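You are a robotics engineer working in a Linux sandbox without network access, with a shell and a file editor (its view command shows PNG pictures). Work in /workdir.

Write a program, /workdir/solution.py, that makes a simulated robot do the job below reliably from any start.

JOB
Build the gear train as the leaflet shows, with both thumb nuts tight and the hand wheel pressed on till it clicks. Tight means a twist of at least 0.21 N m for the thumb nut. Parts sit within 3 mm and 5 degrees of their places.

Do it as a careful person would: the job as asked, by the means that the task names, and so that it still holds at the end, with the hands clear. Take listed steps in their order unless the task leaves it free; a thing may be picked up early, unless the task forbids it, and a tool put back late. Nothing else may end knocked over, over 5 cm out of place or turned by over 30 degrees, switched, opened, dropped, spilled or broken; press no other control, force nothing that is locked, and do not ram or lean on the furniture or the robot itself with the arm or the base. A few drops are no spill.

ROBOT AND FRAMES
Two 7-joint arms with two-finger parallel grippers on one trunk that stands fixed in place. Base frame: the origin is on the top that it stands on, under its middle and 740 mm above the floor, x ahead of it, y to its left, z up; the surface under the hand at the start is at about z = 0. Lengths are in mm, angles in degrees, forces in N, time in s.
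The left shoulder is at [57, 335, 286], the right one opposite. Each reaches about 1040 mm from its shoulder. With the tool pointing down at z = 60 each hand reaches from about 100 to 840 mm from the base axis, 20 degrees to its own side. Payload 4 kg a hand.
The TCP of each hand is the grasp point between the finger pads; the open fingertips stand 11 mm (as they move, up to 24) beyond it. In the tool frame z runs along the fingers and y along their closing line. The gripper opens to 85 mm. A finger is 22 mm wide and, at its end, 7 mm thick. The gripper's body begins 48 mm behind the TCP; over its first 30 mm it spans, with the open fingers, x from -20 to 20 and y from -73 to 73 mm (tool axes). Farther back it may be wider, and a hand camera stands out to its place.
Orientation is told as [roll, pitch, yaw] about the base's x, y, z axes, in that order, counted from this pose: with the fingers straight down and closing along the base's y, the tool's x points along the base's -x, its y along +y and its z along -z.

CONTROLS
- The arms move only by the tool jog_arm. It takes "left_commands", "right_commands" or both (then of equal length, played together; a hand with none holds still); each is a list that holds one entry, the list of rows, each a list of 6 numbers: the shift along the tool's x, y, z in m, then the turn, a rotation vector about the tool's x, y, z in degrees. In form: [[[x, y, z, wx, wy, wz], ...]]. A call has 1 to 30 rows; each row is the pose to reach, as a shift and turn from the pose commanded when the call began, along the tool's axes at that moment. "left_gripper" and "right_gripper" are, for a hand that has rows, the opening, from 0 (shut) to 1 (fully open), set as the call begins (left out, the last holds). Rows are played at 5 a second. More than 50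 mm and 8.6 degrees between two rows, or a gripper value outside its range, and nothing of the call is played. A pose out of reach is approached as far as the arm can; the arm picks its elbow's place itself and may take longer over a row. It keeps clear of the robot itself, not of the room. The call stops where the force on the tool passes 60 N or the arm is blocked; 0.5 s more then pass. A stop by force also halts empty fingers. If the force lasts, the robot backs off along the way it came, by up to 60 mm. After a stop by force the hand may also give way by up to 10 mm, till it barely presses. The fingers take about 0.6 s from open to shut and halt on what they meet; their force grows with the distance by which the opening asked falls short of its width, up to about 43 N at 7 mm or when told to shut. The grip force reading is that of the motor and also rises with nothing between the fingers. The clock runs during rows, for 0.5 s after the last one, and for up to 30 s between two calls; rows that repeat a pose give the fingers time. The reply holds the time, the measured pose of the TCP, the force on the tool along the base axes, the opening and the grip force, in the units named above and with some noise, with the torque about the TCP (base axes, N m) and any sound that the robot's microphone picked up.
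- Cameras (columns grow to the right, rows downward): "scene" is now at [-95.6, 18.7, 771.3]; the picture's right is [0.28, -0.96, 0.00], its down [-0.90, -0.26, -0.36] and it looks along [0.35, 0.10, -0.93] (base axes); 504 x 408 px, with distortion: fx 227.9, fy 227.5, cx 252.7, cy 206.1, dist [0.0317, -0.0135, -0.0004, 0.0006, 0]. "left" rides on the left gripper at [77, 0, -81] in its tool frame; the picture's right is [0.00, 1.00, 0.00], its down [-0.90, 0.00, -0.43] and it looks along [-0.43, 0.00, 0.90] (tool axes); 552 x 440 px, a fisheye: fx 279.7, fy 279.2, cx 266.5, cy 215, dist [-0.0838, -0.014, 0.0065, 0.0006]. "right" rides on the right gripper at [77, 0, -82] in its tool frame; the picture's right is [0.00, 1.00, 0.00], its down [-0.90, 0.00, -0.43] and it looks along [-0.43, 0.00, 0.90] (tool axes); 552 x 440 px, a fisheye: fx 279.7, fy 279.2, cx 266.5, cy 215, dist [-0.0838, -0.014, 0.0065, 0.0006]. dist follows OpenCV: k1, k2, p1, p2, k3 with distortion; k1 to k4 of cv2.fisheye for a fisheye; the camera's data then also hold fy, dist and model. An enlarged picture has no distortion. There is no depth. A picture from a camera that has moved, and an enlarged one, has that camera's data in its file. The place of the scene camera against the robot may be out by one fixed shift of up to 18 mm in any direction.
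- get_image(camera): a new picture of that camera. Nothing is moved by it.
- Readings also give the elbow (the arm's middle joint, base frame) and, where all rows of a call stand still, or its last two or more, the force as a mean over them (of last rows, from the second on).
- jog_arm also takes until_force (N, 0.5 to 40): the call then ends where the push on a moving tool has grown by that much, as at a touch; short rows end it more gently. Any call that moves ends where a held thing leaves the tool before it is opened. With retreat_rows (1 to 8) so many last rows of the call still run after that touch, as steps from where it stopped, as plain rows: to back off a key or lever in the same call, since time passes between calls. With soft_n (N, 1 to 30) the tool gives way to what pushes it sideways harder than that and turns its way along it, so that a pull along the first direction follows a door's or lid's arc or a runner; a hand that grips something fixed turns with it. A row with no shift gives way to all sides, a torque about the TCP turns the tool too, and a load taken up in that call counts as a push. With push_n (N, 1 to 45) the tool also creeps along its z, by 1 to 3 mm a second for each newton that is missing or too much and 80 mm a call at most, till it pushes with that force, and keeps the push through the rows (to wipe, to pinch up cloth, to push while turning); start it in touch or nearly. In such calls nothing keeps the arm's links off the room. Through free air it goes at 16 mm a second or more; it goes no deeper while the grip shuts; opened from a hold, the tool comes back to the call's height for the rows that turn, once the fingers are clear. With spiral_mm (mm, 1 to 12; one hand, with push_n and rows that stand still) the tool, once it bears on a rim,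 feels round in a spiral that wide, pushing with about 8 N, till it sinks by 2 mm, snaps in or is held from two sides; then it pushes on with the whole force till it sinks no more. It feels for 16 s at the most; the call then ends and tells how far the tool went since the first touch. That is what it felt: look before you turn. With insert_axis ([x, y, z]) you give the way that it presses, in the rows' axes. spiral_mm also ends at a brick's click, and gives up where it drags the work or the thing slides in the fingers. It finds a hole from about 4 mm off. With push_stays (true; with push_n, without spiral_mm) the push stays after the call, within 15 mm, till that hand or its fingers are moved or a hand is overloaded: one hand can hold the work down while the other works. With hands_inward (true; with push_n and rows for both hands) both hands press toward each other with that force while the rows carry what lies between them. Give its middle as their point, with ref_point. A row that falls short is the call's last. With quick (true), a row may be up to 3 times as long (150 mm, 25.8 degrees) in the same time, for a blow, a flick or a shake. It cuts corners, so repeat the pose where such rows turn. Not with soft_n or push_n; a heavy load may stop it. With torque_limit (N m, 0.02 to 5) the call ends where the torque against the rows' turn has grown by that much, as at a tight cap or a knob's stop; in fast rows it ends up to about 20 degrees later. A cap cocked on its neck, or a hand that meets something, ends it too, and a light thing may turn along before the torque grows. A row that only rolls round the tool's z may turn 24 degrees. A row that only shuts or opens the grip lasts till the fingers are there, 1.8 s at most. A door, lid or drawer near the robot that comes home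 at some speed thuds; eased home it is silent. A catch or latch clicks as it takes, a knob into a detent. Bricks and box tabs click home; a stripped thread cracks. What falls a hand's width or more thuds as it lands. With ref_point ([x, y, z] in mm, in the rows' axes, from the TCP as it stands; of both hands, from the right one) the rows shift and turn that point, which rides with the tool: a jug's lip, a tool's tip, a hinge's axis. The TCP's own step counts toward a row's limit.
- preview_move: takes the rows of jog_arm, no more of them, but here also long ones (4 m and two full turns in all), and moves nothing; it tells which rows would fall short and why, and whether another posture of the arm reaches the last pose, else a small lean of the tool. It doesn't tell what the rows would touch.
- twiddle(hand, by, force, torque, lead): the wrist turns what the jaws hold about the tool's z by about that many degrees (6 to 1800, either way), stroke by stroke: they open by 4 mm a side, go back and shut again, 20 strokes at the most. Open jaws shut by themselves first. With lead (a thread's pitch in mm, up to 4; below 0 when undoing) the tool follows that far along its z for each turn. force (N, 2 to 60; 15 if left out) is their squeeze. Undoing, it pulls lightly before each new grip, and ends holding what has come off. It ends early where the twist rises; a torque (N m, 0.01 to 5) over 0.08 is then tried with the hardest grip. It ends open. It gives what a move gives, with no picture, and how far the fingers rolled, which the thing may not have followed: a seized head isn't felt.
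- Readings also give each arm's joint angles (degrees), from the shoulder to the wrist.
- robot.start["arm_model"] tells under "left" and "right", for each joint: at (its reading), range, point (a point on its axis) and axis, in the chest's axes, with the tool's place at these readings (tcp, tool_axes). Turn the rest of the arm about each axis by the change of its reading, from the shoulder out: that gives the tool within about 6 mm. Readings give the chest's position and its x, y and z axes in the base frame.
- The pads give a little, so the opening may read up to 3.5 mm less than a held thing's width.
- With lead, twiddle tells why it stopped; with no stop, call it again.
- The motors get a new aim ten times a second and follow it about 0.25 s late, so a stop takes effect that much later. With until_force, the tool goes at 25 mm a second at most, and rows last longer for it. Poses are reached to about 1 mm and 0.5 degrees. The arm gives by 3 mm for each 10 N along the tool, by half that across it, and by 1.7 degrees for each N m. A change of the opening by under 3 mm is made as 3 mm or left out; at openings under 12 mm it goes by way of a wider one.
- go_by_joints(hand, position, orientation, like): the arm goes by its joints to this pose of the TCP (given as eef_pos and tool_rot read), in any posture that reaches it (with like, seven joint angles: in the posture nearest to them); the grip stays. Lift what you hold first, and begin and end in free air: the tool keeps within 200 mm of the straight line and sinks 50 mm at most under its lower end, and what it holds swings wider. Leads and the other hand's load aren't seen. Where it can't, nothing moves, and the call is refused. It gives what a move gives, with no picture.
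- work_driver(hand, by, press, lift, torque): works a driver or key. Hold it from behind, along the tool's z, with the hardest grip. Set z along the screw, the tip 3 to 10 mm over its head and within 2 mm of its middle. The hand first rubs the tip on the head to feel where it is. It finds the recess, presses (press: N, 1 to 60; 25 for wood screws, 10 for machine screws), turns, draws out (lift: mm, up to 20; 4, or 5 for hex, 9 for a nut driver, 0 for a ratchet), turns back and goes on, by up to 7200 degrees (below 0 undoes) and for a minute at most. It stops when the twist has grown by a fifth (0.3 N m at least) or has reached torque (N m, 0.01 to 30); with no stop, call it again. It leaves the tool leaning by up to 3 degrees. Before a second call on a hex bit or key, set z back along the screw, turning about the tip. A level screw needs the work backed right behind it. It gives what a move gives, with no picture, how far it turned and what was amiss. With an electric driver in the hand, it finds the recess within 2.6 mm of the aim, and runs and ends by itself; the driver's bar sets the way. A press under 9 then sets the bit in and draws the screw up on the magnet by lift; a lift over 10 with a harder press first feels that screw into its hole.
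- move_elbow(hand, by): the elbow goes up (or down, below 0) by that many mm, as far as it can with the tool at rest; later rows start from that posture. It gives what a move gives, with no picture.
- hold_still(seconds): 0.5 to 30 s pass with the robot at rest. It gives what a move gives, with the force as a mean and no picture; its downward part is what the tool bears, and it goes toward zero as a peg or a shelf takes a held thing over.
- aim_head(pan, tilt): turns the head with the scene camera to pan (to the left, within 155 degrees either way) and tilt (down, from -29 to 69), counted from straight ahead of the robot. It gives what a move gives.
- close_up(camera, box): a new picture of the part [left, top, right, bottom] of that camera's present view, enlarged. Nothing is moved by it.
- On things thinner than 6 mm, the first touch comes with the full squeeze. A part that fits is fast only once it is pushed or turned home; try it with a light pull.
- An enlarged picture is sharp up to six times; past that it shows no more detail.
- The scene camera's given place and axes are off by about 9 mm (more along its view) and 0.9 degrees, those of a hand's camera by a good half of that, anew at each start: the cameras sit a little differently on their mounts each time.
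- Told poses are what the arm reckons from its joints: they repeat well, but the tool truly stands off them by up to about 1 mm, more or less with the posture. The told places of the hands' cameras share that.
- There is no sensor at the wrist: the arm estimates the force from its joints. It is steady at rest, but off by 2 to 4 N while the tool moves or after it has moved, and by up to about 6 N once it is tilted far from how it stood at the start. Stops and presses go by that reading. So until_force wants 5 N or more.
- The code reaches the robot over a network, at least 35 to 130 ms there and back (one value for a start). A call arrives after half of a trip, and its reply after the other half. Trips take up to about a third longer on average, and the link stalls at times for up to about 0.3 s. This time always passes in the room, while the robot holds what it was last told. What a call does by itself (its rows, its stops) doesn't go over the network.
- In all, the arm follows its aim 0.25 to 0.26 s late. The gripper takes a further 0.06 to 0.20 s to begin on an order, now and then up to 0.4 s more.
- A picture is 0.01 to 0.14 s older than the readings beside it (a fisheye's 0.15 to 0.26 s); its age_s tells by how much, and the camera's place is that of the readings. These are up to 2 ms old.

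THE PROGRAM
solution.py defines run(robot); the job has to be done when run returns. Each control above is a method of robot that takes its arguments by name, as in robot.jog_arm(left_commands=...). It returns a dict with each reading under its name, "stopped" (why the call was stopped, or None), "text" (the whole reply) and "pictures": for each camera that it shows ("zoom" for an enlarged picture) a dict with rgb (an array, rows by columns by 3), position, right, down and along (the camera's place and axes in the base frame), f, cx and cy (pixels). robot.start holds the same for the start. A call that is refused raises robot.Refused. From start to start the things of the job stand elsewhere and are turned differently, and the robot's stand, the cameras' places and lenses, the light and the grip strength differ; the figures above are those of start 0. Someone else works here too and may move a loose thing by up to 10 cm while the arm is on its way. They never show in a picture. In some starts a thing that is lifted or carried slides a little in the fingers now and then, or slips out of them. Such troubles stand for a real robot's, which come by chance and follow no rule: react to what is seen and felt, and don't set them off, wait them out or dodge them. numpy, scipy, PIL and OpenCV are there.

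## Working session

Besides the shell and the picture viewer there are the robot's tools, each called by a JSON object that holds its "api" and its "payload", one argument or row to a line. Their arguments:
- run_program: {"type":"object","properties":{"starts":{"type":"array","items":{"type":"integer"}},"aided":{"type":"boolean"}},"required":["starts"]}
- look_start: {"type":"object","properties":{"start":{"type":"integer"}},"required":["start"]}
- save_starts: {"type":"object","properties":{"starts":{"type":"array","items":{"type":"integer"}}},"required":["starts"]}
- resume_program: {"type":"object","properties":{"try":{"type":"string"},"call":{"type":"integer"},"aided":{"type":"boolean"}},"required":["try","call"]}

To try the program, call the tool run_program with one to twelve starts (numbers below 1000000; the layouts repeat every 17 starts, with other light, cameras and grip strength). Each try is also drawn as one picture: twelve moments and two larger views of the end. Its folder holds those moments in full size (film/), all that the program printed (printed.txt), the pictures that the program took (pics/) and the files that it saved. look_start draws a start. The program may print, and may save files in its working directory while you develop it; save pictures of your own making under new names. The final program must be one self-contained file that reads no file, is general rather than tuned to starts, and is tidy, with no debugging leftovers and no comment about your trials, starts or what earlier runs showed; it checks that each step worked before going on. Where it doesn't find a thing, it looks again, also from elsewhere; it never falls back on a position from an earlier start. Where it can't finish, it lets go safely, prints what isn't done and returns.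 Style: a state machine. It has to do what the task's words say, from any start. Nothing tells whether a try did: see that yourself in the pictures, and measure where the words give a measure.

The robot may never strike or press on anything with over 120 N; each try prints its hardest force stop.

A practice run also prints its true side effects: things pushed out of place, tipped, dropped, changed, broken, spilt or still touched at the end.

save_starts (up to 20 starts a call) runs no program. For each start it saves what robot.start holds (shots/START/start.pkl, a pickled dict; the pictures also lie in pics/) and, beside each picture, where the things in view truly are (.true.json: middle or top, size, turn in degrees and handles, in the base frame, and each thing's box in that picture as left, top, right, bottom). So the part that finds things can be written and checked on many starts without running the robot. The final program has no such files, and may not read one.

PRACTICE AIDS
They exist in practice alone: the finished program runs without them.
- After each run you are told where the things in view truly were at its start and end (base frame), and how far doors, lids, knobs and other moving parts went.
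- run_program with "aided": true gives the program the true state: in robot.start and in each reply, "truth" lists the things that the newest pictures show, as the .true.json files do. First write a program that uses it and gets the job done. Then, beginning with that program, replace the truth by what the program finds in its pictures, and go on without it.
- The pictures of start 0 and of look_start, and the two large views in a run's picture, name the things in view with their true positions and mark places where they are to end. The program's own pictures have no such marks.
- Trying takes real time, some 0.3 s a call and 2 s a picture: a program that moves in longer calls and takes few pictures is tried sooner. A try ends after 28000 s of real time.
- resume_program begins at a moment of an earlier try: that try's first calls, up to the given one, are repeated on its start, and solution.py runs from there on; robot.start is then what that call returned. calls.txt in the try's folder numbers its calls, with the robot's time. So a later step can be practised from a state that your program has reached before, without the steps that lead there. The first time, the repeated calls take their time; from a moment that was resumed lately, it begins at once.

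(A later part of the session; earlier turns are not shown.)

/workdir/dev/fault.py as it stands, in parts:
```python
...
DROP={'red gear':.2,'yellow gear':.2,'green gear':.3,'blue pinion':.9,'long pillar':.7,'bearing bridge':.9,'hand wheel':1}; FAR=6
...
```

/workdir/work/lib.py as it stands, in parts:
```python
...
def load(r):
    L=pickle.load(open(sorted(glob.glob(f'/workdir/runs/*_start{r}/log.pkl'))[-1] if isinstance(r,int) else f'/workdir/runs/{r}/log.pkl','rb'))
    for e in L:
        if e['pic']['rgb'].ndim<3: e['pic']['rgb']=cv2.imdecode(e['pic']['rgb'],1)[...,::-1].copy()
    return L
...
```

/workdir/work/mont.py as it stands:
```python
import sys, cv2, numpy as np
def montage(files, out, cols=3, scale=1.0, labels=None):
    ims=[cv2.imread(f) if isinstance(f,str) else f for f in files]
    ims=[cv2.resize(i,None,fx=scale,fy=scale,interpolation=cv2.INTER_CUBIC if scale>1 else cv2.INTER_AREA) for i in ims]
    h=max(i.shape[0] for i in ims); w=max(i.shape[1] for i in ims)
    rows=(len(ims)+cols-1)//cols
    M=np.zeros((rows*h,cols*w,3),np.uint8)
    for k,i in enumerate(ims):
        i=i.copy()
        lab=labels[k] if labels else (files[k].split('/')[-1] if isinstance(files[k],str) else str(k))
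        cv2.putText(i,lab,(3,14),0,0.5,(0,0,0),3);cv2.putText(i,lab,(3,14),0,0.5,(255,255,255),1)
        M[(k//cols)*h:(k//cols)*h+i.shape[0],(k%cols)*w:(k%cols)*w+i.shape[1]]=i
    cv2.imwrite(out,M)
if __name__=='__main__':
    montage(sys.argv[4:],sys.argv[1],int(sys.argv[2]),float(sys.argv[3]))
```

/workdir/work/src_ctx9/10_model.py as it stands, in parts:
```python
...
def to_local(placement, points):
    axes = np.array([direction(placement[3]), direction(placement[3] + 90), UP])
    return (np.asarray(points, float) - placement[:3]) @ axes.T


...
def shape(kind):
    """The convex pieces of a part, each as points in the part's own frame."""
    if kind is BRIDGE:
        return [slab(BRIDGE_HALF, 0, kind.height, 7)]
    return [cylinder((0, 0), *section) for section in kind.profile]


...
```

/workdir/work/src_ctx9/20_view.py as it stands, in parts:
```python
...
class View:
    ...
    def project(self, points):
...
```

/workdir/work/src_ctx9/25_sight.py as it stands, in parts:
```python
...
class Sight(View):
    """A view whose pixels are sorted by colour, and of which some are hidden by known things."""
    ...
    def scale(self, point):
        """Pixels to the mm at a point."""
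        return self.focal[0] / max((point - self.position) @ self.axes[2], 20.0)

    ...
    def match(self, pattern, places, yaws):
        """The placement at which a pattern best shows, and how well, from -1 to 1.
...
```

```bash
cd /workdir/work; cat > t_drop.py <<'E'
# crops of where the n-th DROP of a run landed:  t_drop.py RUN:n[:k] ...
from lib import *
import re
ims=[];lab=[]
for a in sys.argv[1:]:
    run_,n,*k=a.split(':'); n=int(n); k=int(k[0]) if k else 2
    d=sorted(glob.glob(f'/workdir/runs/*_start{run_}'))[-1]
    T=open(d+'/detail.txt').read().split('\nDROP\n')[n]
    kind=re.match(r'RECOVER (.*) cpu',T).group(1)
    pics=[int(x) for x in re.findall(r'pic (\d+)',T)]
    L=load(d.split('/')[-1]); got=0
    before=[np.array(t['centre'],float) for e in L[:pics[0]] for t in e['truth'] or [] if t['name']==kind]
    scene=0
    for i in pics:
        e=L[i]
        ts=[t for t in e['truth'] or [] if t['name']==kind and all(np.linalg.norm(b-t['centre'])>3 for b in before)]
        if not ts: continue
        c=np.array(ts[0]['centre'],float)
        m=e['snap']['mount'] if e['cam']=='scene' else e['snap']['arms'][e['cam']=='right'][0]
        v=Sight(e['pic'],m,np.array([150,120,80.]))
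        px=v.project(c); s=v.scale(c); H,W=v.rgb.shape[:2]
        if not(20*s<px[0]<W-20*s and 20*s<px[1]<H-20*s) or e['state']=='inspect': continue
        if e['cam']=='scene':
            if scene: continue
            scene=1
        r=int(55*s); M=np.float32([[125/r,0,125-px[0]*125/r],[0,125/r,125-px[1]*125/r]])
        ims.append(cv2.warpAffine(v.rgb[...,::-1].copy(),M,(250,250))); lab.append(f"{run_} {i} {e['cam']}"); got+=1
        if got==1: print(run_,kind,i,to_local(e['snap']['plate'],c).round(),'tilt',ts[0]['tilt'])
        if got==k: break
montage(ims,'m.png',6,1.0,lab)
E
python3 t_drop.py 243:2 244:2 245:2 245:5 247:3 247:5 248:3 248:4 250:2
```

```text
243 green gear 84 [-95.  57.  26.] tilt 4
244 blue pinion 67 [15. 60. 13.] tilt 103
247 short spacer 60 [-35. -60.   7.] tilt 90
247 long pillar 174 [13. 88. 43.] tilt 0
248 short spacer 56 [-98.  72.  27.] tilt 0
248 green gear 172 [  13. -200.   15.] tilt 180
250 short spacer 45 [-67.   9.  25.] tilt 0
```

View /workdir/work/m.png

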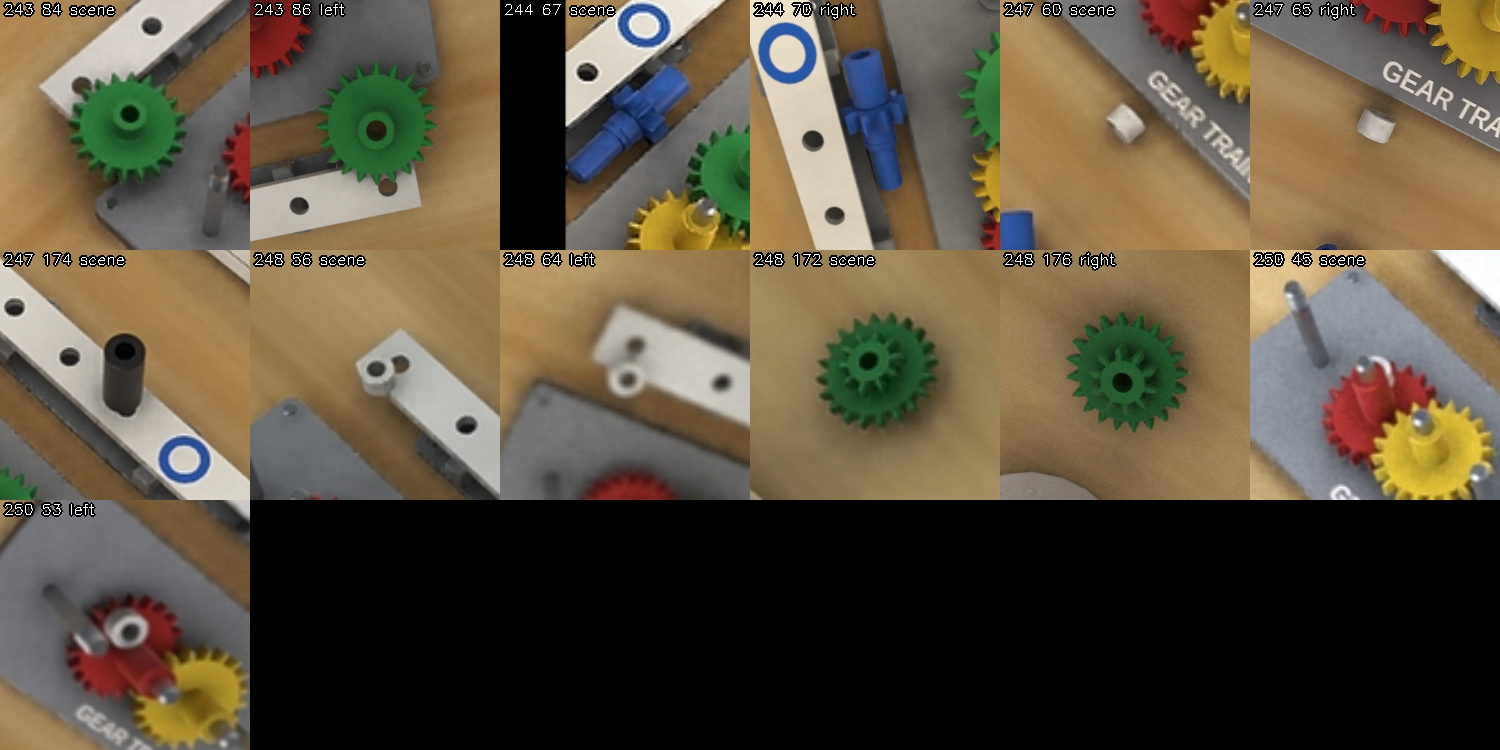

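```bash
cd /workdir; awk '/^DROP/{n++} n==2' runs/039_start243/detail.txt | grep -E "part green|  plan|SETBACK|TOUCH|changed by" | head -14 | cut -c1-200; echo; awk '/^DROP/{n++} n==2' runs/039_start244/detail.txt | grep -E "part blue|  plan|SETBACK|gripper': 0.0" | head -16 | cut -c1-200; echo;  awk '/^DROP/{n++} n==3' runs/039_start247/detail.txt | grep -v "preview\|pic\|move_el" | sed -n '/^CHOOSE_GRASP/,$p' | head -42 | cut -c1-200;  awk '/^DROP/{n++} n==5' runs/039_start247/detail.txt | grep -E "part long|part bear|  plan|SETBACK" | head -8 | cut -c1-200
```

```text
   part green gear [277.7 -18.5   0. ] yaw -0 tilt 0 q 0.99  | err [  4.7  -1.5 -11. ] tilt 4
   part green gear [271.8 -16.    0. ] yaw 0 tilt 0 q 0.88 checked | err [ -1.2   1.  -11. ] tilt 4
  plan left [271.8 -16.    0. ] [585.1   0.   21.5  15.   16.    0.    0. ] -45 None
   part green gear [278.5 -13.4   0. ] yaw 0 tilt 0 q 0.86 checked | err [  5.5   3.6 -11. ] tilt 4
  plan left [278.5 -13.4   0. ] [645.1   0.   21.5  15.    7.    0.    0. ] -45 None
   part green gear [269.7 -11.9   0. ] yaw 0 tilt 0 q 0.90 checked | err [ -3.3   5.1 -11. ] tilt 4
  402 723.6 l [269.9 -12.3  52.1 -74.7  -0.2] w21.6/0 F[0.4 1.7 1.7] {'until_force': 9.0}  row 8 (left hand): the force on the tool changed by as much as was asked; the commanded p  | [273.0, -17.0, 2
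SETBACK the fingers met something on the way down
   part green gear [277.5 -18.8   0. ] yaw -0 tilt 0 q 0.99  | err [  4.5  -0.8 -11. ] tilt 4
   part green gear [271.5 -16.5   0. ] yaw -0 tilt 0 q 0.88 checked | err [ -1.5   1.5 -11. ] tilt 4
  plan left [271.5 -16.5   0. ] [405.1   0.   21.5  15.   16.    0.    0. ] -45 None
   part green gear [269.7 -20.4   0. ] yaw 0 tilt 0 q 0.88 checked | err [ -3.3  -2.4 -11. ] tilt 4
  434 774.3 l [270.2 -20.5  51.4  45.   -0.2] w31.7/0 F[0.9 2.3 1.8] {'until_force': 9.0}  row 8 (left hand): the force on the tool changed by as much as was asked; the commanded p  | [273.0, -17.0, 2
SETBACK the fingers met something on the way down

SETBACK it is not on its pin
   part blue pinion [ 373.7 -185.7   20. ] yaw 133 tilt 103 q 0.97  | err [-0.5  0.2 -0.2] tilt 103
   part blue pinion [ 372.8 -186.6   20. ] yaw 132 tilt 103 q 0.96 checked | err [-0.9 -0.4 -0.1] tilt 103
  plan right [ 372.8 -186.6   20. ] [401.7   0.   32.   64.   16.   -8.    6. ] 55 [236.7  -3.8   0. ]
   part blue pinion [ 372.6 -186.9   20. ] yaw 132 tilt 103 q 0.98 checked | err [-1.4 -0.8 -0.1] tilt 103
  329 564.6 r [ 348.8 -170.1   37.4   42.1    0.6] w41.2/37 F[ 1.6 -8.  19.3] {'right_gripper': 0.0}   | [348.0, -156.0, 12.0] rel [  8.6 -10.9  25.5] tilt 103 z [-12.0, 37.0]
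SETBACK the fingers closed to 41.2 mm
   part blue pinion [ 368.3 -178.5   20. ] yaw 134 tilt 103 q 0.97  | err [-0.2  0.   0.8] tilt 103
   part blue pinion [ 367.2 -178.7   20.1] yaw 133 tilt 103 q 0.95 checked | err [-1.1  0.1  0.9] tilt 103
  plan left [ 367.2 -178.7   20.1] [223.   0.  32.  64.  16.   8.   0.] -45 [236.7  -3.8   0. ]
   part blue pinion [ 367.8 -178.4   20.1] yaw 133 tilt 103 q 0.97 checked | err [-0.3  0.5  0.9] tilt 103
  366 626.1 l [ 343.  -164.4   37.4 -137.2   -0.1] w41.2/37 F[-0.9  1.3 17.9] {'left_gripper': 0.0}   | [342.0, -151.0, 12.0] rel [-8.3 10.5 25.4] tilt 103 z [-11.0, 36.0]
SETBACK the fingers closed to 41.2 mm
   part blue pinion [ 363.1 -173.6   20. ] yaw 133 tilt 103 q 0.98  | err [-0.4  0.1  0.8] tilt 103
   part blue pinion [ 362.1 -173.4   20.1] yaw 133 tilt 103 q 0.96 checked | err [-1.3  0.3  0.9] tilt 103
  plan left [ 362.1 -173.4   20.1] [403.4   0.   32.   64.   16.   -8.    0. ] -5 [236.7  -3.8   0. ]

CHOOSE_GRASP short spacer cpu 22
  plan right [216.9 117.2   7.5] [136.  -28.    5.   15.8  16.    0.    0. ] 165 [210.3 244.4   0. ]
APPROACH short spacer cpu 22
  263 473.7 r [228.5 118.2 128.2 148.6 -14.2] w31.7/0 F[-1.1  0.2 -1.7] {'right_gripper': 0.37411764705882355}   | [213.0, 121.0, 7.0] rel [ 44.   -6.5 113.9] tilt 90 z [-3.0, 17.0]
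  264 475.1 r [206.7 125.6 128.  136.  -27.9] w31.7/0 F[-1.8 -0.3 -1.8] {'right_gripper': 0.37411764705882355}   | [213.0, 121.0, 7.0] rel [ 49.8   2.  110.5] tilt 90 z [-3.0, 17.0]
  267 477.6 r [208.8 126.4 122.5 135.5 -28.2] w31.7/0 F[-1.4  0.5 -0.8]    | [213.0, 121.0, 7.0] rel [ 48.6  -0.7 105. ] tilt 90 z [-3.0, 17.0]
  268 481.0 r [208.7 126.8  71.5 135.4 -28.3] w31.7/0 F[-1.9 -0.4  1.7] {'until_force': 9.0}   | [213.0, 121.0, 7.0] rel [24.3 -0.9 60.2] tilt 90 z [-3.0, 17.0]
   part short spacer [217.4 116.8   7.5] yaw 136 tilt 90 q 1.00 checked | err [ 0.8 -0.7  0.5] tilt 90
   part short spacer [231.7 -64.4   0. ] yaw 0 tilt 0 q 0.98  | err [  18.7 -185.4   -2. ] tilt 90
GRASP short spacer cpu 23
  271 483.5 r [208.6 125.3  71.6 135.4 -27.9] w31.7/0 F[-1.9  0.4  0.7]    | [213.0, 121.0, 7.0] rel [24.8 -0.3 60. ] tilt 90 z [-3.0, 17.0]
  272 484.4 r [207.3 125.5  71.8 136.  -28.2] w31.7/0 F[-0.9  0.9  0. ]    | [213.0, 121.0, 7.0] rel [24.3  0.8 60.5] tilt 90 z [-3.0, 17.0]
  273 485.4 r [207.7 126.   72.3 136.  -27.5] w31.7/0 F[-0.2  0.8  0. ]    | [213.0, 121.0, 7.0] rel [23.7  0.2 61.3] tilt 90 z [-3.0, 17.0]
  274 488.6 r [208.1 125.6  27.7 136.  -27.6] w31.7/0 F[-1.5  1.3  0. ] {'until_force': 9.0}   | [213.0, 121.0, 7.0] rel [ 3.6  0.1 21.5] tilt 90 z [-3.0, 17.0]
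  275 490.4 r [208.1 126.1  27.9 136.  -27.5] w14.1/51 F[-1.6  0.6 -0.2] {'right_gripper': 0.0}   | [214.0, 121.0, 7.0] rel [ 2.7  0.5 22.1] tilt 90 z [-3.0, 17.0]
  276 492.1 r [207.9 126.4 125.8 136.  -27.5] w14.1/51 F[-0.5  1.  -1.6]    | [214.0, 121.0, 105.0] rel [ 2.4  0.4 22.2] tilt 90 z [95.0, 115.0]
CARRY short spacer cpu 23
  277 493.8 r [214.6 160.7 122.2 144.7  -0.8] w14.1/51 F[ 0.6 -1.4 -1.6]    | [213.0, 162.0, 100.0] rel [ 2.4  0.1 22.2] tilt 63 z [89.0, 111.0]
  278 495.1 r [220.2 187.2 118.3 151.4  20.1] w14.1/50 F[-0.9 -1.5 -0.4]    | [212.0, 192.0, 98.0] rel [ 1.9  0.3 22.3] tilt 42 z [88.0, 109.0]
  279 496.5 r [224.8 213.3 114.7 157.9  40.4] w14.1/51 F[-0.4 -0.2 -1.3]    | [210.0, 220.0, 100.0] rel [ 2.8  0.7 21.7] tilt 22 z [92.0, 108.0]
  280 497.9 r [229.  238.7 112.1 164.6  60.2] w14.1/51 F[ 0.5 -2.3 -1.4]    | [209.0, 244.0, 103.0] rel [ 2.4 -0.2 22.5] tilt 2 z [98.0, 109.0]
SET_DOWN short spacer cpu 23
  282 500.4 r [229.6 238.9 112.3 164.6  60.6] w14.1/51 F[-0.5 -0.9 -3.1]    | [210.0, 245.0, 104.0] rel [ 2.8  0.7 21.9] tilt 2 z [98.0, 109.0]
  283 505.8 r [229.2 239.   21.7 164.6  60.7] w14.1/50 F[ 0.7 -1.3  1.5] {'until_force': 9.0}   | [210.0, 244.0, 13.0] rel [ 2.1 -0.3 21.6] tilt 2 z [8.0, 19.0]
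  284 507.4 r [229.4 238.9  21.4 164.6  60.6] w29.6/0 F[ 0.3 -2.3  2. ] {'right_gripper': 0.35058823529411764}   | [226.0, 243.0, 7.0] rel [-10.4   3.1  10.9] tilt 90 z [-3.0, 17.0]
  285 508.7 r [228.8 238.7 127.5 164.6  60.7] w29.6/0 F[ 1.7 -0.1 -3.3]    | [226.0, 243.0, 7.0] rel [-103.2    3.1   62.3] tilt 90 z [-3.0, 17.0]
FIND short spacer cpu 23
EXAMINE short spacer cpu 23
  286 512.9 r [465.3  20.6 321.  112.3  47.6] w85.1/0 F[ 0.4  0.9 -2. ] {'right_gripper': 1.0}   | [226.0, 243.0, 7.0] rel [ -31.4 -138.5  430.3] tilt 90 z [-3.0, 17.0]
  287 516.6 r [ 511.1 -444.   320.3   25.    25.8] w85.1/0 F[-0.3  1.3 -0.5] {'right_gripper': 1.0}   | [226.0, 243.0, 7.0] rel [-108.8 -742.1  298. ] tilt 90 z [-3.0, 17.0]
  288 520.4 r [ 124.1 -693.5  319.   -80.2   -0.1] w85.1/0 F[ 1.  -0.7  0.4] {'right_gripper': 1.0}   | [226.0, 243.0, 7.0] rel [-904.9 -260.4  313.1] tilt 90 z [-3.0, 17.0]
   parked right [-48.9   9.3  37.   95.7  -5.6  77.    6.7]
  292 528.2 l [125.1 693.6 321.7 203.6  -0. ] w85.1/0 F[0.2 0.9 0.1] {'left_gripper': 1.0}   | [226.0, 243.0, 7.0] rel [  87.9 -454.4  313.1] tilt 90 z [-3.0, 17.0]
  293 532.1 l [388.8 540.7 257.   83.6   0.2] w85.1/0 F[-1.6  1.8  0.6] {'left_gripper': 1.0}   | [226.0, 243.0, 7.0] rel [-314.9 -129.   248.7] tilt 90 z [-3.0, 17.0]
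  294 536.1 l [457.1 225.9 193.1 -36.7   0. ] w85.1/0 F[0.4 3.5 0.6] {'left_gripper': 1.0}   | [226.0, 243.0, 7.0] rel [-195.5  123.8  186.5] tilt 90 z [-3.0, 17.0]
  295 540.1 l [ 263.7  -49.9  127.7 -156.4   -0.2] w85.1/0 F[0.4 2.  0.4] {'left_gripper': 1.0}   | [226.0, 243.0, 7.0] rel [-82.3 283.7 120.5] tilt 90 z [-3.0, 17.0]
  298 544.6 l [217.4 -32.7 128.1 -66.5  -0.1] w85.1/0 F[1.3 1.8 0.4] {'left_gripper': 1.0}   | [226.0, 243.0, 7.0] rel [-249.2 -118.   121.3] tilt 90 z [-3.0, 17.0]
  301 549.3 l [199.4 -78.6 128.1  23.5   0.1] w85.1/0 F[0.2 2.3 1.1] {'left_gripper': 1.0}   | [226.0, 243.0, 7.0] rel [ 152.4 -283.9  122.4] tilt 90 z [-3.0, 17.0]
  304 552.8 l [219.3 -97.3 128.1  68.5  -0.2] w85.1/0 F[0.8 2.2 0.2] {'left_gripper': 1.0}   | [226.0, 243.0, 7.0] rel [ 319.5 -119.1  119.4] tilt 90 z [-3.0, 17.0]
  307 557.3 l [199.3 -51.3 127.9 -21.4  -0.3] w85.1/0 F[-1.4  1.4  1.2] {'left_gripper': 1.0}   | [226.0, 243.0, 7.0] rel [ -81.9 -284.2  120.3] tilt 90 z [-3.0, 17.0]
  310 562.0 l [ 244.2  -31.6  128.5 -111.4   -0.3] w85.1/0 F[0.3 1.6 0.2] {'left_gripper': 1.0}   | [226.0, 243.0, 7.0] rel [-248.4  117.1  122.8] tilt 90 z [-3.0, 17.0]
  313 566.8 l [ 263.7  -77.7  127.5 -201.5   -0.2] w85.1/0 F[0.9 1.2 1.2] {'left_gripper': 1.0}   | [226.0, 243.0, 7.0] rel [153. 285. 119.] tilt 90 z [-3.0, 17.0]
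   part long pillar [309.5  46.    9. ] yaw 15 tilt 90 q 0.97  | err [ 47.3  70.4 -34. ] tilt 0
   part bearing bridge [291.8  -7.5  16. ] yaw 225 tilt 0 q 0.86  | err [1.8 0.5 0. ] tilt 0
   part long pillar [ 184.9 -147.5    0. ] yaw -0 tilt 0 q 0.98  | err [-0.1  1.5  0.5] tilt 0
   part long pillar [309.5  46.    9. ] yaw 15 tilt 90 q 0.97  | err [ 47.3  70.4 -34. ] tilt 0
   part long pillar [ 185.5 -148.3    0. ] yaw 0 tilt 0 q 0.82 checked | err [0.5 0.7 0.5] tilt 0
  plan left [ 185.5 -148.3    0. ] [284.7   0.   15.   18.   16.    0.    0. ] 45 None
   part long pillar [309.5  46.    9. ] yaw 15 tilt 90 q 0.97  | err [ 47.3  70.4 -34. ] tilt 0
   part long pillar [ 185.4 -148.8    0. ] yaw -0 tilt -0 q 0.99 checked | err [0.4 0.2 0.5] tilt 0
```

```bash
cd /workdir/work; cat fake.py; cat t_exam.py; cd ..; awk '/^DROP/{n++} n==5' runs/039_start247/detail.txt | grep -E "part long|^EXAMINE|pic .* (left|right)|SETBACK" | sed -n '12,30p' | cut -c1-200
```

```text
from lib import *
import time
class FArm:
    def __init__(s,side): s.side=side; s.sign=1 if side=='left' else -1; s.mount=np.zeros(6); s.plate=None; s.shoulder=np.array([57,335*s.sign,286.]); s.e=None
    def reading(s,n): return s.e['read'][f'{s.side}_{n}']
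    position=Arm.position; axes=Arm.axes; opening=Arm.opening
    def picture(s,points): return s.e['pic']
class FLink:
    def __init__(s,L):
        s.L=L; s.queue=[]
        class R: pass
        s.robot=R(); s.robot.start={'pictures':{c:[e for e in L if e['cam']==c and e['tag'] in('survey','cal')][0]['pic'] for c in('scene','left','right')}}
    def __call__(s,control,**k):
        if control=='get_image': return {'pictures':{'scene':s.L[0]['pic']}}
        if control=='close_up': return {'pictures':{'zoom':s.queue.pop(0)['pic']}}
def setup(r,cache=True):
    L=load(r); arms=[FArm('left'),FArm('right')]; b=Bench(arms); link=FLink(L); ey=Eyes(link,b)
    tag=lambda t:[e for e in L if e['tag']==t]
    f=f'/workdir/work/cache_{r}.pkl'
    def hs(e):
        a=arms[e['cam']=='right']; a.e=e; return ey.hand_sight(a,None)
    if cache and os.path.exists(f):
        arms[0].mount,arms[0].plate,arms[1].mount,arms[1].plate,ey.mount,b.plate,b.leaflet=pickle.load(open(f,'rb')); ey.whole=View(L[0]['pic'],ey.mount)
        return L,b,ey,link,hs
    link.queue=tag('plate')+tag('leaflet'); ey.survey(0); b.first=(b.plate.copy(),b.leaflet.copy())
    for a in arms: ey.calibrate(a,[hs(e) for e in tag('cal') if e['cam']==a.side])
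    link.queue=tag('plate')+tag('leaflet'); ey.anchor((arms[0].plate+arms[1].plate)/2)
    pickle.dump((arms[0].mount,arms[0].plate,arms[1].mount,arms[1].plate,ey.mount,b.plate,b.leaflet),open(f,'wb'))
    return L,b,ey,link,hs
def compare(parts,truth):
    out=[]; T=tparts(truth); used=set()
    for t in T:
        c=[p for p in parts if p.kind is t.kind and distance(p.foot,t.foot)<30]
        if not c: out.append('MISS '+t.kind.name+str(t.foot)); continue
        p=min(c,key=lambda p:distance(p.foot,t.foot)); used.add(id(p))
        out.append(f"{t.kind.name[:3] if t.kind is not PINION else 'pin'} {distance(p.foot,t.foot):.0f}/{p.quality*100:.0f}"+(f'T{p.tilt:.0f}' if p.tilt>1 else ''))
    out+=[f'FALSE {p.kind.name}{p.foot.round(0)} {p.quality:.2f} T{p.tilt:.0f}' for p in parts if id(p) not in used]
    return ' '.join(out)
def crop(s,own,kind,centre,parts=(),half=45,size=200):
    p=s.project(centre); k=size/(2*half*s.scale(centre))
    M=np.array([[k,0,size/2-k*p[0]],[0,k,size/2-k*p[1]]]); W=lambda im,fl=cv2.INTER_CUBIC:cv2.warpAffine(im,M,(size,size),flags=fl)
    im=W(s.rgb[...,::-1].copy()); lk=W(np.float32(own.likeness(kind.colours)),cv2.INTER_LINEAR); hid=W(np.uint8(own.hidden),cv2.INTER_NEAREST)>0
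    im[hid]=im[hid]*.6+np.array([90,0,90])
    cv2.drawContours(im,cv2.findContours(np.uint8(lk>0),cv2.RETR_LIST,cv2.CHAIN_APPROX_NONE)[0],-1,(255,255,0),1)
    for part,c in parts:
        for so in part.solids: cv2.polylines(im,[cv2.convexHull(np.int32(np.round(s.project(so)@M[:,:2].T+M[:,2])))],True,c,1)
    return im
def woods_before(L,i):
    if 'w' not in L[0]:
        w={}
        for e in L:
            c=e['cam']
            if c not in w: w[c]=wood_colour(e['pic']['rgb'])
            e['w']=dict(w); w[c]=wood_colour(e['pic']['rgb'],w[c])
    return dict(L[i]['w'])
def replay(L,i):
    e=L[i]; s=e['snap']; P=lambda t:Part(KINDS[t[0]],*t[1:])
    arms=[FArm('left'),FArm('right')]; b=Bench(arms,s['plate'],s['leaflet'],[P(t) for t in s['parts']],[P(t) for t in s['mounted']],measured=True)
    for a,(m,p) in zip(arms,s['arms']): a.mount,a.plate,a.e,a.hand_length=m,p,e,309.5
    ey=Eyes.__new__(Eyes); ey.bench=b; ey.mount=s['mount']; ey.woods=woods_before(L,i)
    if e['cam']=='scene': sight=ey.sight('scene',e['pic'],ey.mount).without([x for a in arms for x in a.solids])
    else: sight=ey.hand_sight(arms[e['cam']=='right'],None)
    return b,ey,sight
for _n in 'solids pose azimuth wound wrist_turn in_range swing'.split(): setattr(FArm,_n,Arm.__dict__[_n])
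from fake import *
import itertools as it
def groups(L):
    for st,g in it.groupby(range(len(L)),key=lambda i:(L[i]['state'],str(L[i]['snap']['part']))):
        if st[0]=='examine': yield list(g)
def run_one(L,g):
    b,ey,s=replay(L,g[0]); t=L[g[0]]['snap']['part']; part=[p for p in b.parts if p.kind.name==t[0] and distance(p.foot,t[1])<1][0]
    sights=[replay(L,i)[2] for i in g]; owns=[ey.focus(s,part.kind,but=part) for s in sights]; old=list(b.parts); t0=time.time(); ey.examine(part,sights)
    new=[p for p in b.parts if p not in old]
    return part,new[0] if new else None,sights,owns,time.time()-t0
if __name__=='__main__':
  ims=[];labs=[]
  for r in sys.argv[1:]:
    L=load(int(r) if r.isdigit() else r); seen=set()
    for g in groups(L):
        t=L[g[0]]['snap']['part']; T=[x for i in g for x in L[i]['truth'] or [] if x['name']==t[0]]
        if not T: continue
        x=min(T,key=lambda x:distance(x['centre'],t[1]))
        if tuple(x['centre']) in seen: continue
        seen.add(tuple(x['centre']))
        part,p,sights,owns,dt=run_one(L,g)
        if p is None: print(r,g,t[0],'LOST',x['centre'],x['tilt']); bad=True
        else:
            e=p.place((0,0,p.kind.height/2))-x['centre']; tt=x['tilt'] if p.kind not in(PILLAR,SPACER) else min(x['tilt'],180-x['tilt']); pt=p.tilt if p.kind not in(PILLAR,SPACER) else min(p.tilt,180-p.tilt)
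            bad=np.linalg.norm(e)>3 or abs(pt-tt)>6 or p.quality<.8
            print(r,g[0],len(g),t[0],f'tilt {p.tilt:.0f}/{x["tilt"]} q {p.quality:.2f} err',e.round(1),f'{dt:.1f}s','<<<'*int(bad))
        if bad:
            for s,o in zip(sights[:3],owns): ims.append(crop(s,o,part.kind,np.array(x['centre']),[(p or part,(0,255,0) if p else (0,0,255))],45,260)); labs.append(f'{r} {g[0]}')
  if ims: montage(ims[:36],'/workdir/work/m.png',6,1,labs)
   part long pillar [ 185.4 -148.8    0. ] yaw -0 tilt -0 q 0.99 checked | err [0.4 0.2 0.5] tilt 0
   pic 181 left
EXAMINE long pillar cpu 65
   pic 182 right
   pic 183 right
   pic 184 right
   pic 185 right
   pic 186 right
   pic 187 right
   pic 188 right
   pic 189 left
   pic 190 left
   pic 191 left
   pic 192 left
   pic 193 left
   pic 194 left
   pic 195 left
   part long pillar [309.5  46.    9. ] yaw 15 tilt 90 q 0.97 checked | err [ 47.3  70.4 -34. ] tilt 0
SETBACK no arm can take the long pillar
```

```bash
cd /workdir && ls && wc -l src/*.py
```

```text
dev
mk.sh
pics
runs
shots
solution.py
src
start0
work
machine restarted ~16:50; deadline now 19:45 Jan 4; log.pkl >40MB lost
dev/fault.py (./mk.sh log dev/fault.py): drops parts on purpose; work/fake.replay(L,i) -> bench,eyes,sight
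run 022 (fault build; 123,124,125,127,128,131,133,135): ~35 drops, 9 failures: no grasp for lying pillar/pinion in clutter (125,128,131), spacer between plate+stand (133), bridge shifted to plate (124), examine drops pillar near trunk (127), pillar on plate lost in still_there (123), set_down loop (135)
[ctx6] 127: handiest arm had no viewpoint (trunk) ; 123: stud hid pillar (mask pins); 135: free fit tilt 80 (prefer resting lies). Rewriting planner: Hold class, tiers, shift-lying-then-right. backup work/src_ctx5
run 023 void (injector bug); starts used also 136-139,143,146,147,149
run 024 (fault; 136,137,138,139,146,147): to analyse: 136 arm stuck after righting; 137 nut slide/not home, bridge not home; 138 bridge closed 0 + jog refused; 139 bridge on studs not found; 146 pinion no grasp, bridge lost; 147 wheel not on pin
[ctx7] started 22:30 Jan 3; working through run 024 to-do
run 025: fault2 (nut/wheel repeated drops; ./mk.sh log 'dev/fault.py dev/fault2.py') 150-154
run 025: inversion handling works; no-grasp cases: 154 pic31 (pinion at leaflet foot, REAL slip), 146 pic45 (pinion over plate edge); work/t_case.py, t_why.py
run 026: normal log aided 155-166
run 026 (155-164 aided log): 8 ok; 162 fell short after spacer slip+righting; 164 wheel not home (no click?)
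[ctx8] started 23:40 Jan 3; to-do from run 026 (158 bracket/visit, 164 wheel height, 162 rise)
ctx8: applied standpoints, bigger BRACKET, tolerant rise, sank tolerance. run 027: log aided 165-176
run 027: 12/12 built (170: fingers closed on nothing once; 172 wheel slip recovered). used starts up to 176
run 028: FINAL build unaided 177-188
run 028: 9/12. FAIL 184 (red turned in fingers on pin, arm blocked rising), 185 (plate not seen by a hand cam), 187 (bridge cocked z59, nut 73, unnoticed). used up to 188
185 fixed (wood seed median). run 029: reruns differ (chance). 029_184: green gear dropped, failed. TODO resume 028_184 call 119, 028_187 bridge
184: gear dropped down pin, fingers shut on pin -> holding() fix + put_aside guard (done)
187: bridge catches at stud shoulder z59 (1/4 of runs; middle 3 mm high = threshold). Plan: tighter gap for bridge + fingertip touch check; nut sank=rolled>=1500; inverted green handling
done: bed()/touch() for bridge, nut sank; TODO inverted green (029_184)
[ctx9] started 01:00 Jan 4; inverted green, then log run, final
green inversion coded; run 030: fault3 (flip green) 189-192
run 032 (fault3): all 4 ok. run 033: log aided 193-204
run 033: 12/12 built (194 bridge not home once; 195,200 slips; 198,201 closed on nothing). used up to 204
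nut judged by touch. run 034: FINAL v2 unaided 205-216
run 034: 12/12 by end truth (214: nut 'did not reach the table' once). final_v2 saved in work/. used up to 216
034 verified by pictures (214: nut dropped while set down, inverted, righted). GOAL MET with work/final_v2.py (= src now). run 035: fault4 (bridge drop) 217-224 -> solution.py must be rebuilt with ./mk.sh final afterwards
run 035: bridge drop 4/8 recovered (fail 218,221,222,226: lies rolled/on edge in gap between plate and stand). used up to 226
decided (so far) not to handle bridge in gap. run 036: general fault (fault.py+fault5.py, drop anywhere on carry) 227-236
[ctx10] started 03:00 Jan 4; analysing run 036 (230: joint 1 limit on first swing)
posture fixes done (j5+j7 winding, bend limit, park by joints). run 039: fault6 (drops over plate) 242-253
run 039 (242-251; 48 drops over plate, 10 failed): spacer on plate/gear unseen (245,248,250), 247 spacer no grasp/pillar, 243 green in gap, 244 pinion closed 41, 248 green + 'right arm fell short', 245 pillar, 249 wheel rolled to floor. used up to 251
  265 src/10_model.py
   47 src/20_view.py
  233 src/25_sight.py
  264 src/30_arm.py
  209 src/40_room.py
  298 src/50_plan.py
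  334 src/60_eyes.py
  379 src/70_task.py
 2029 total
```

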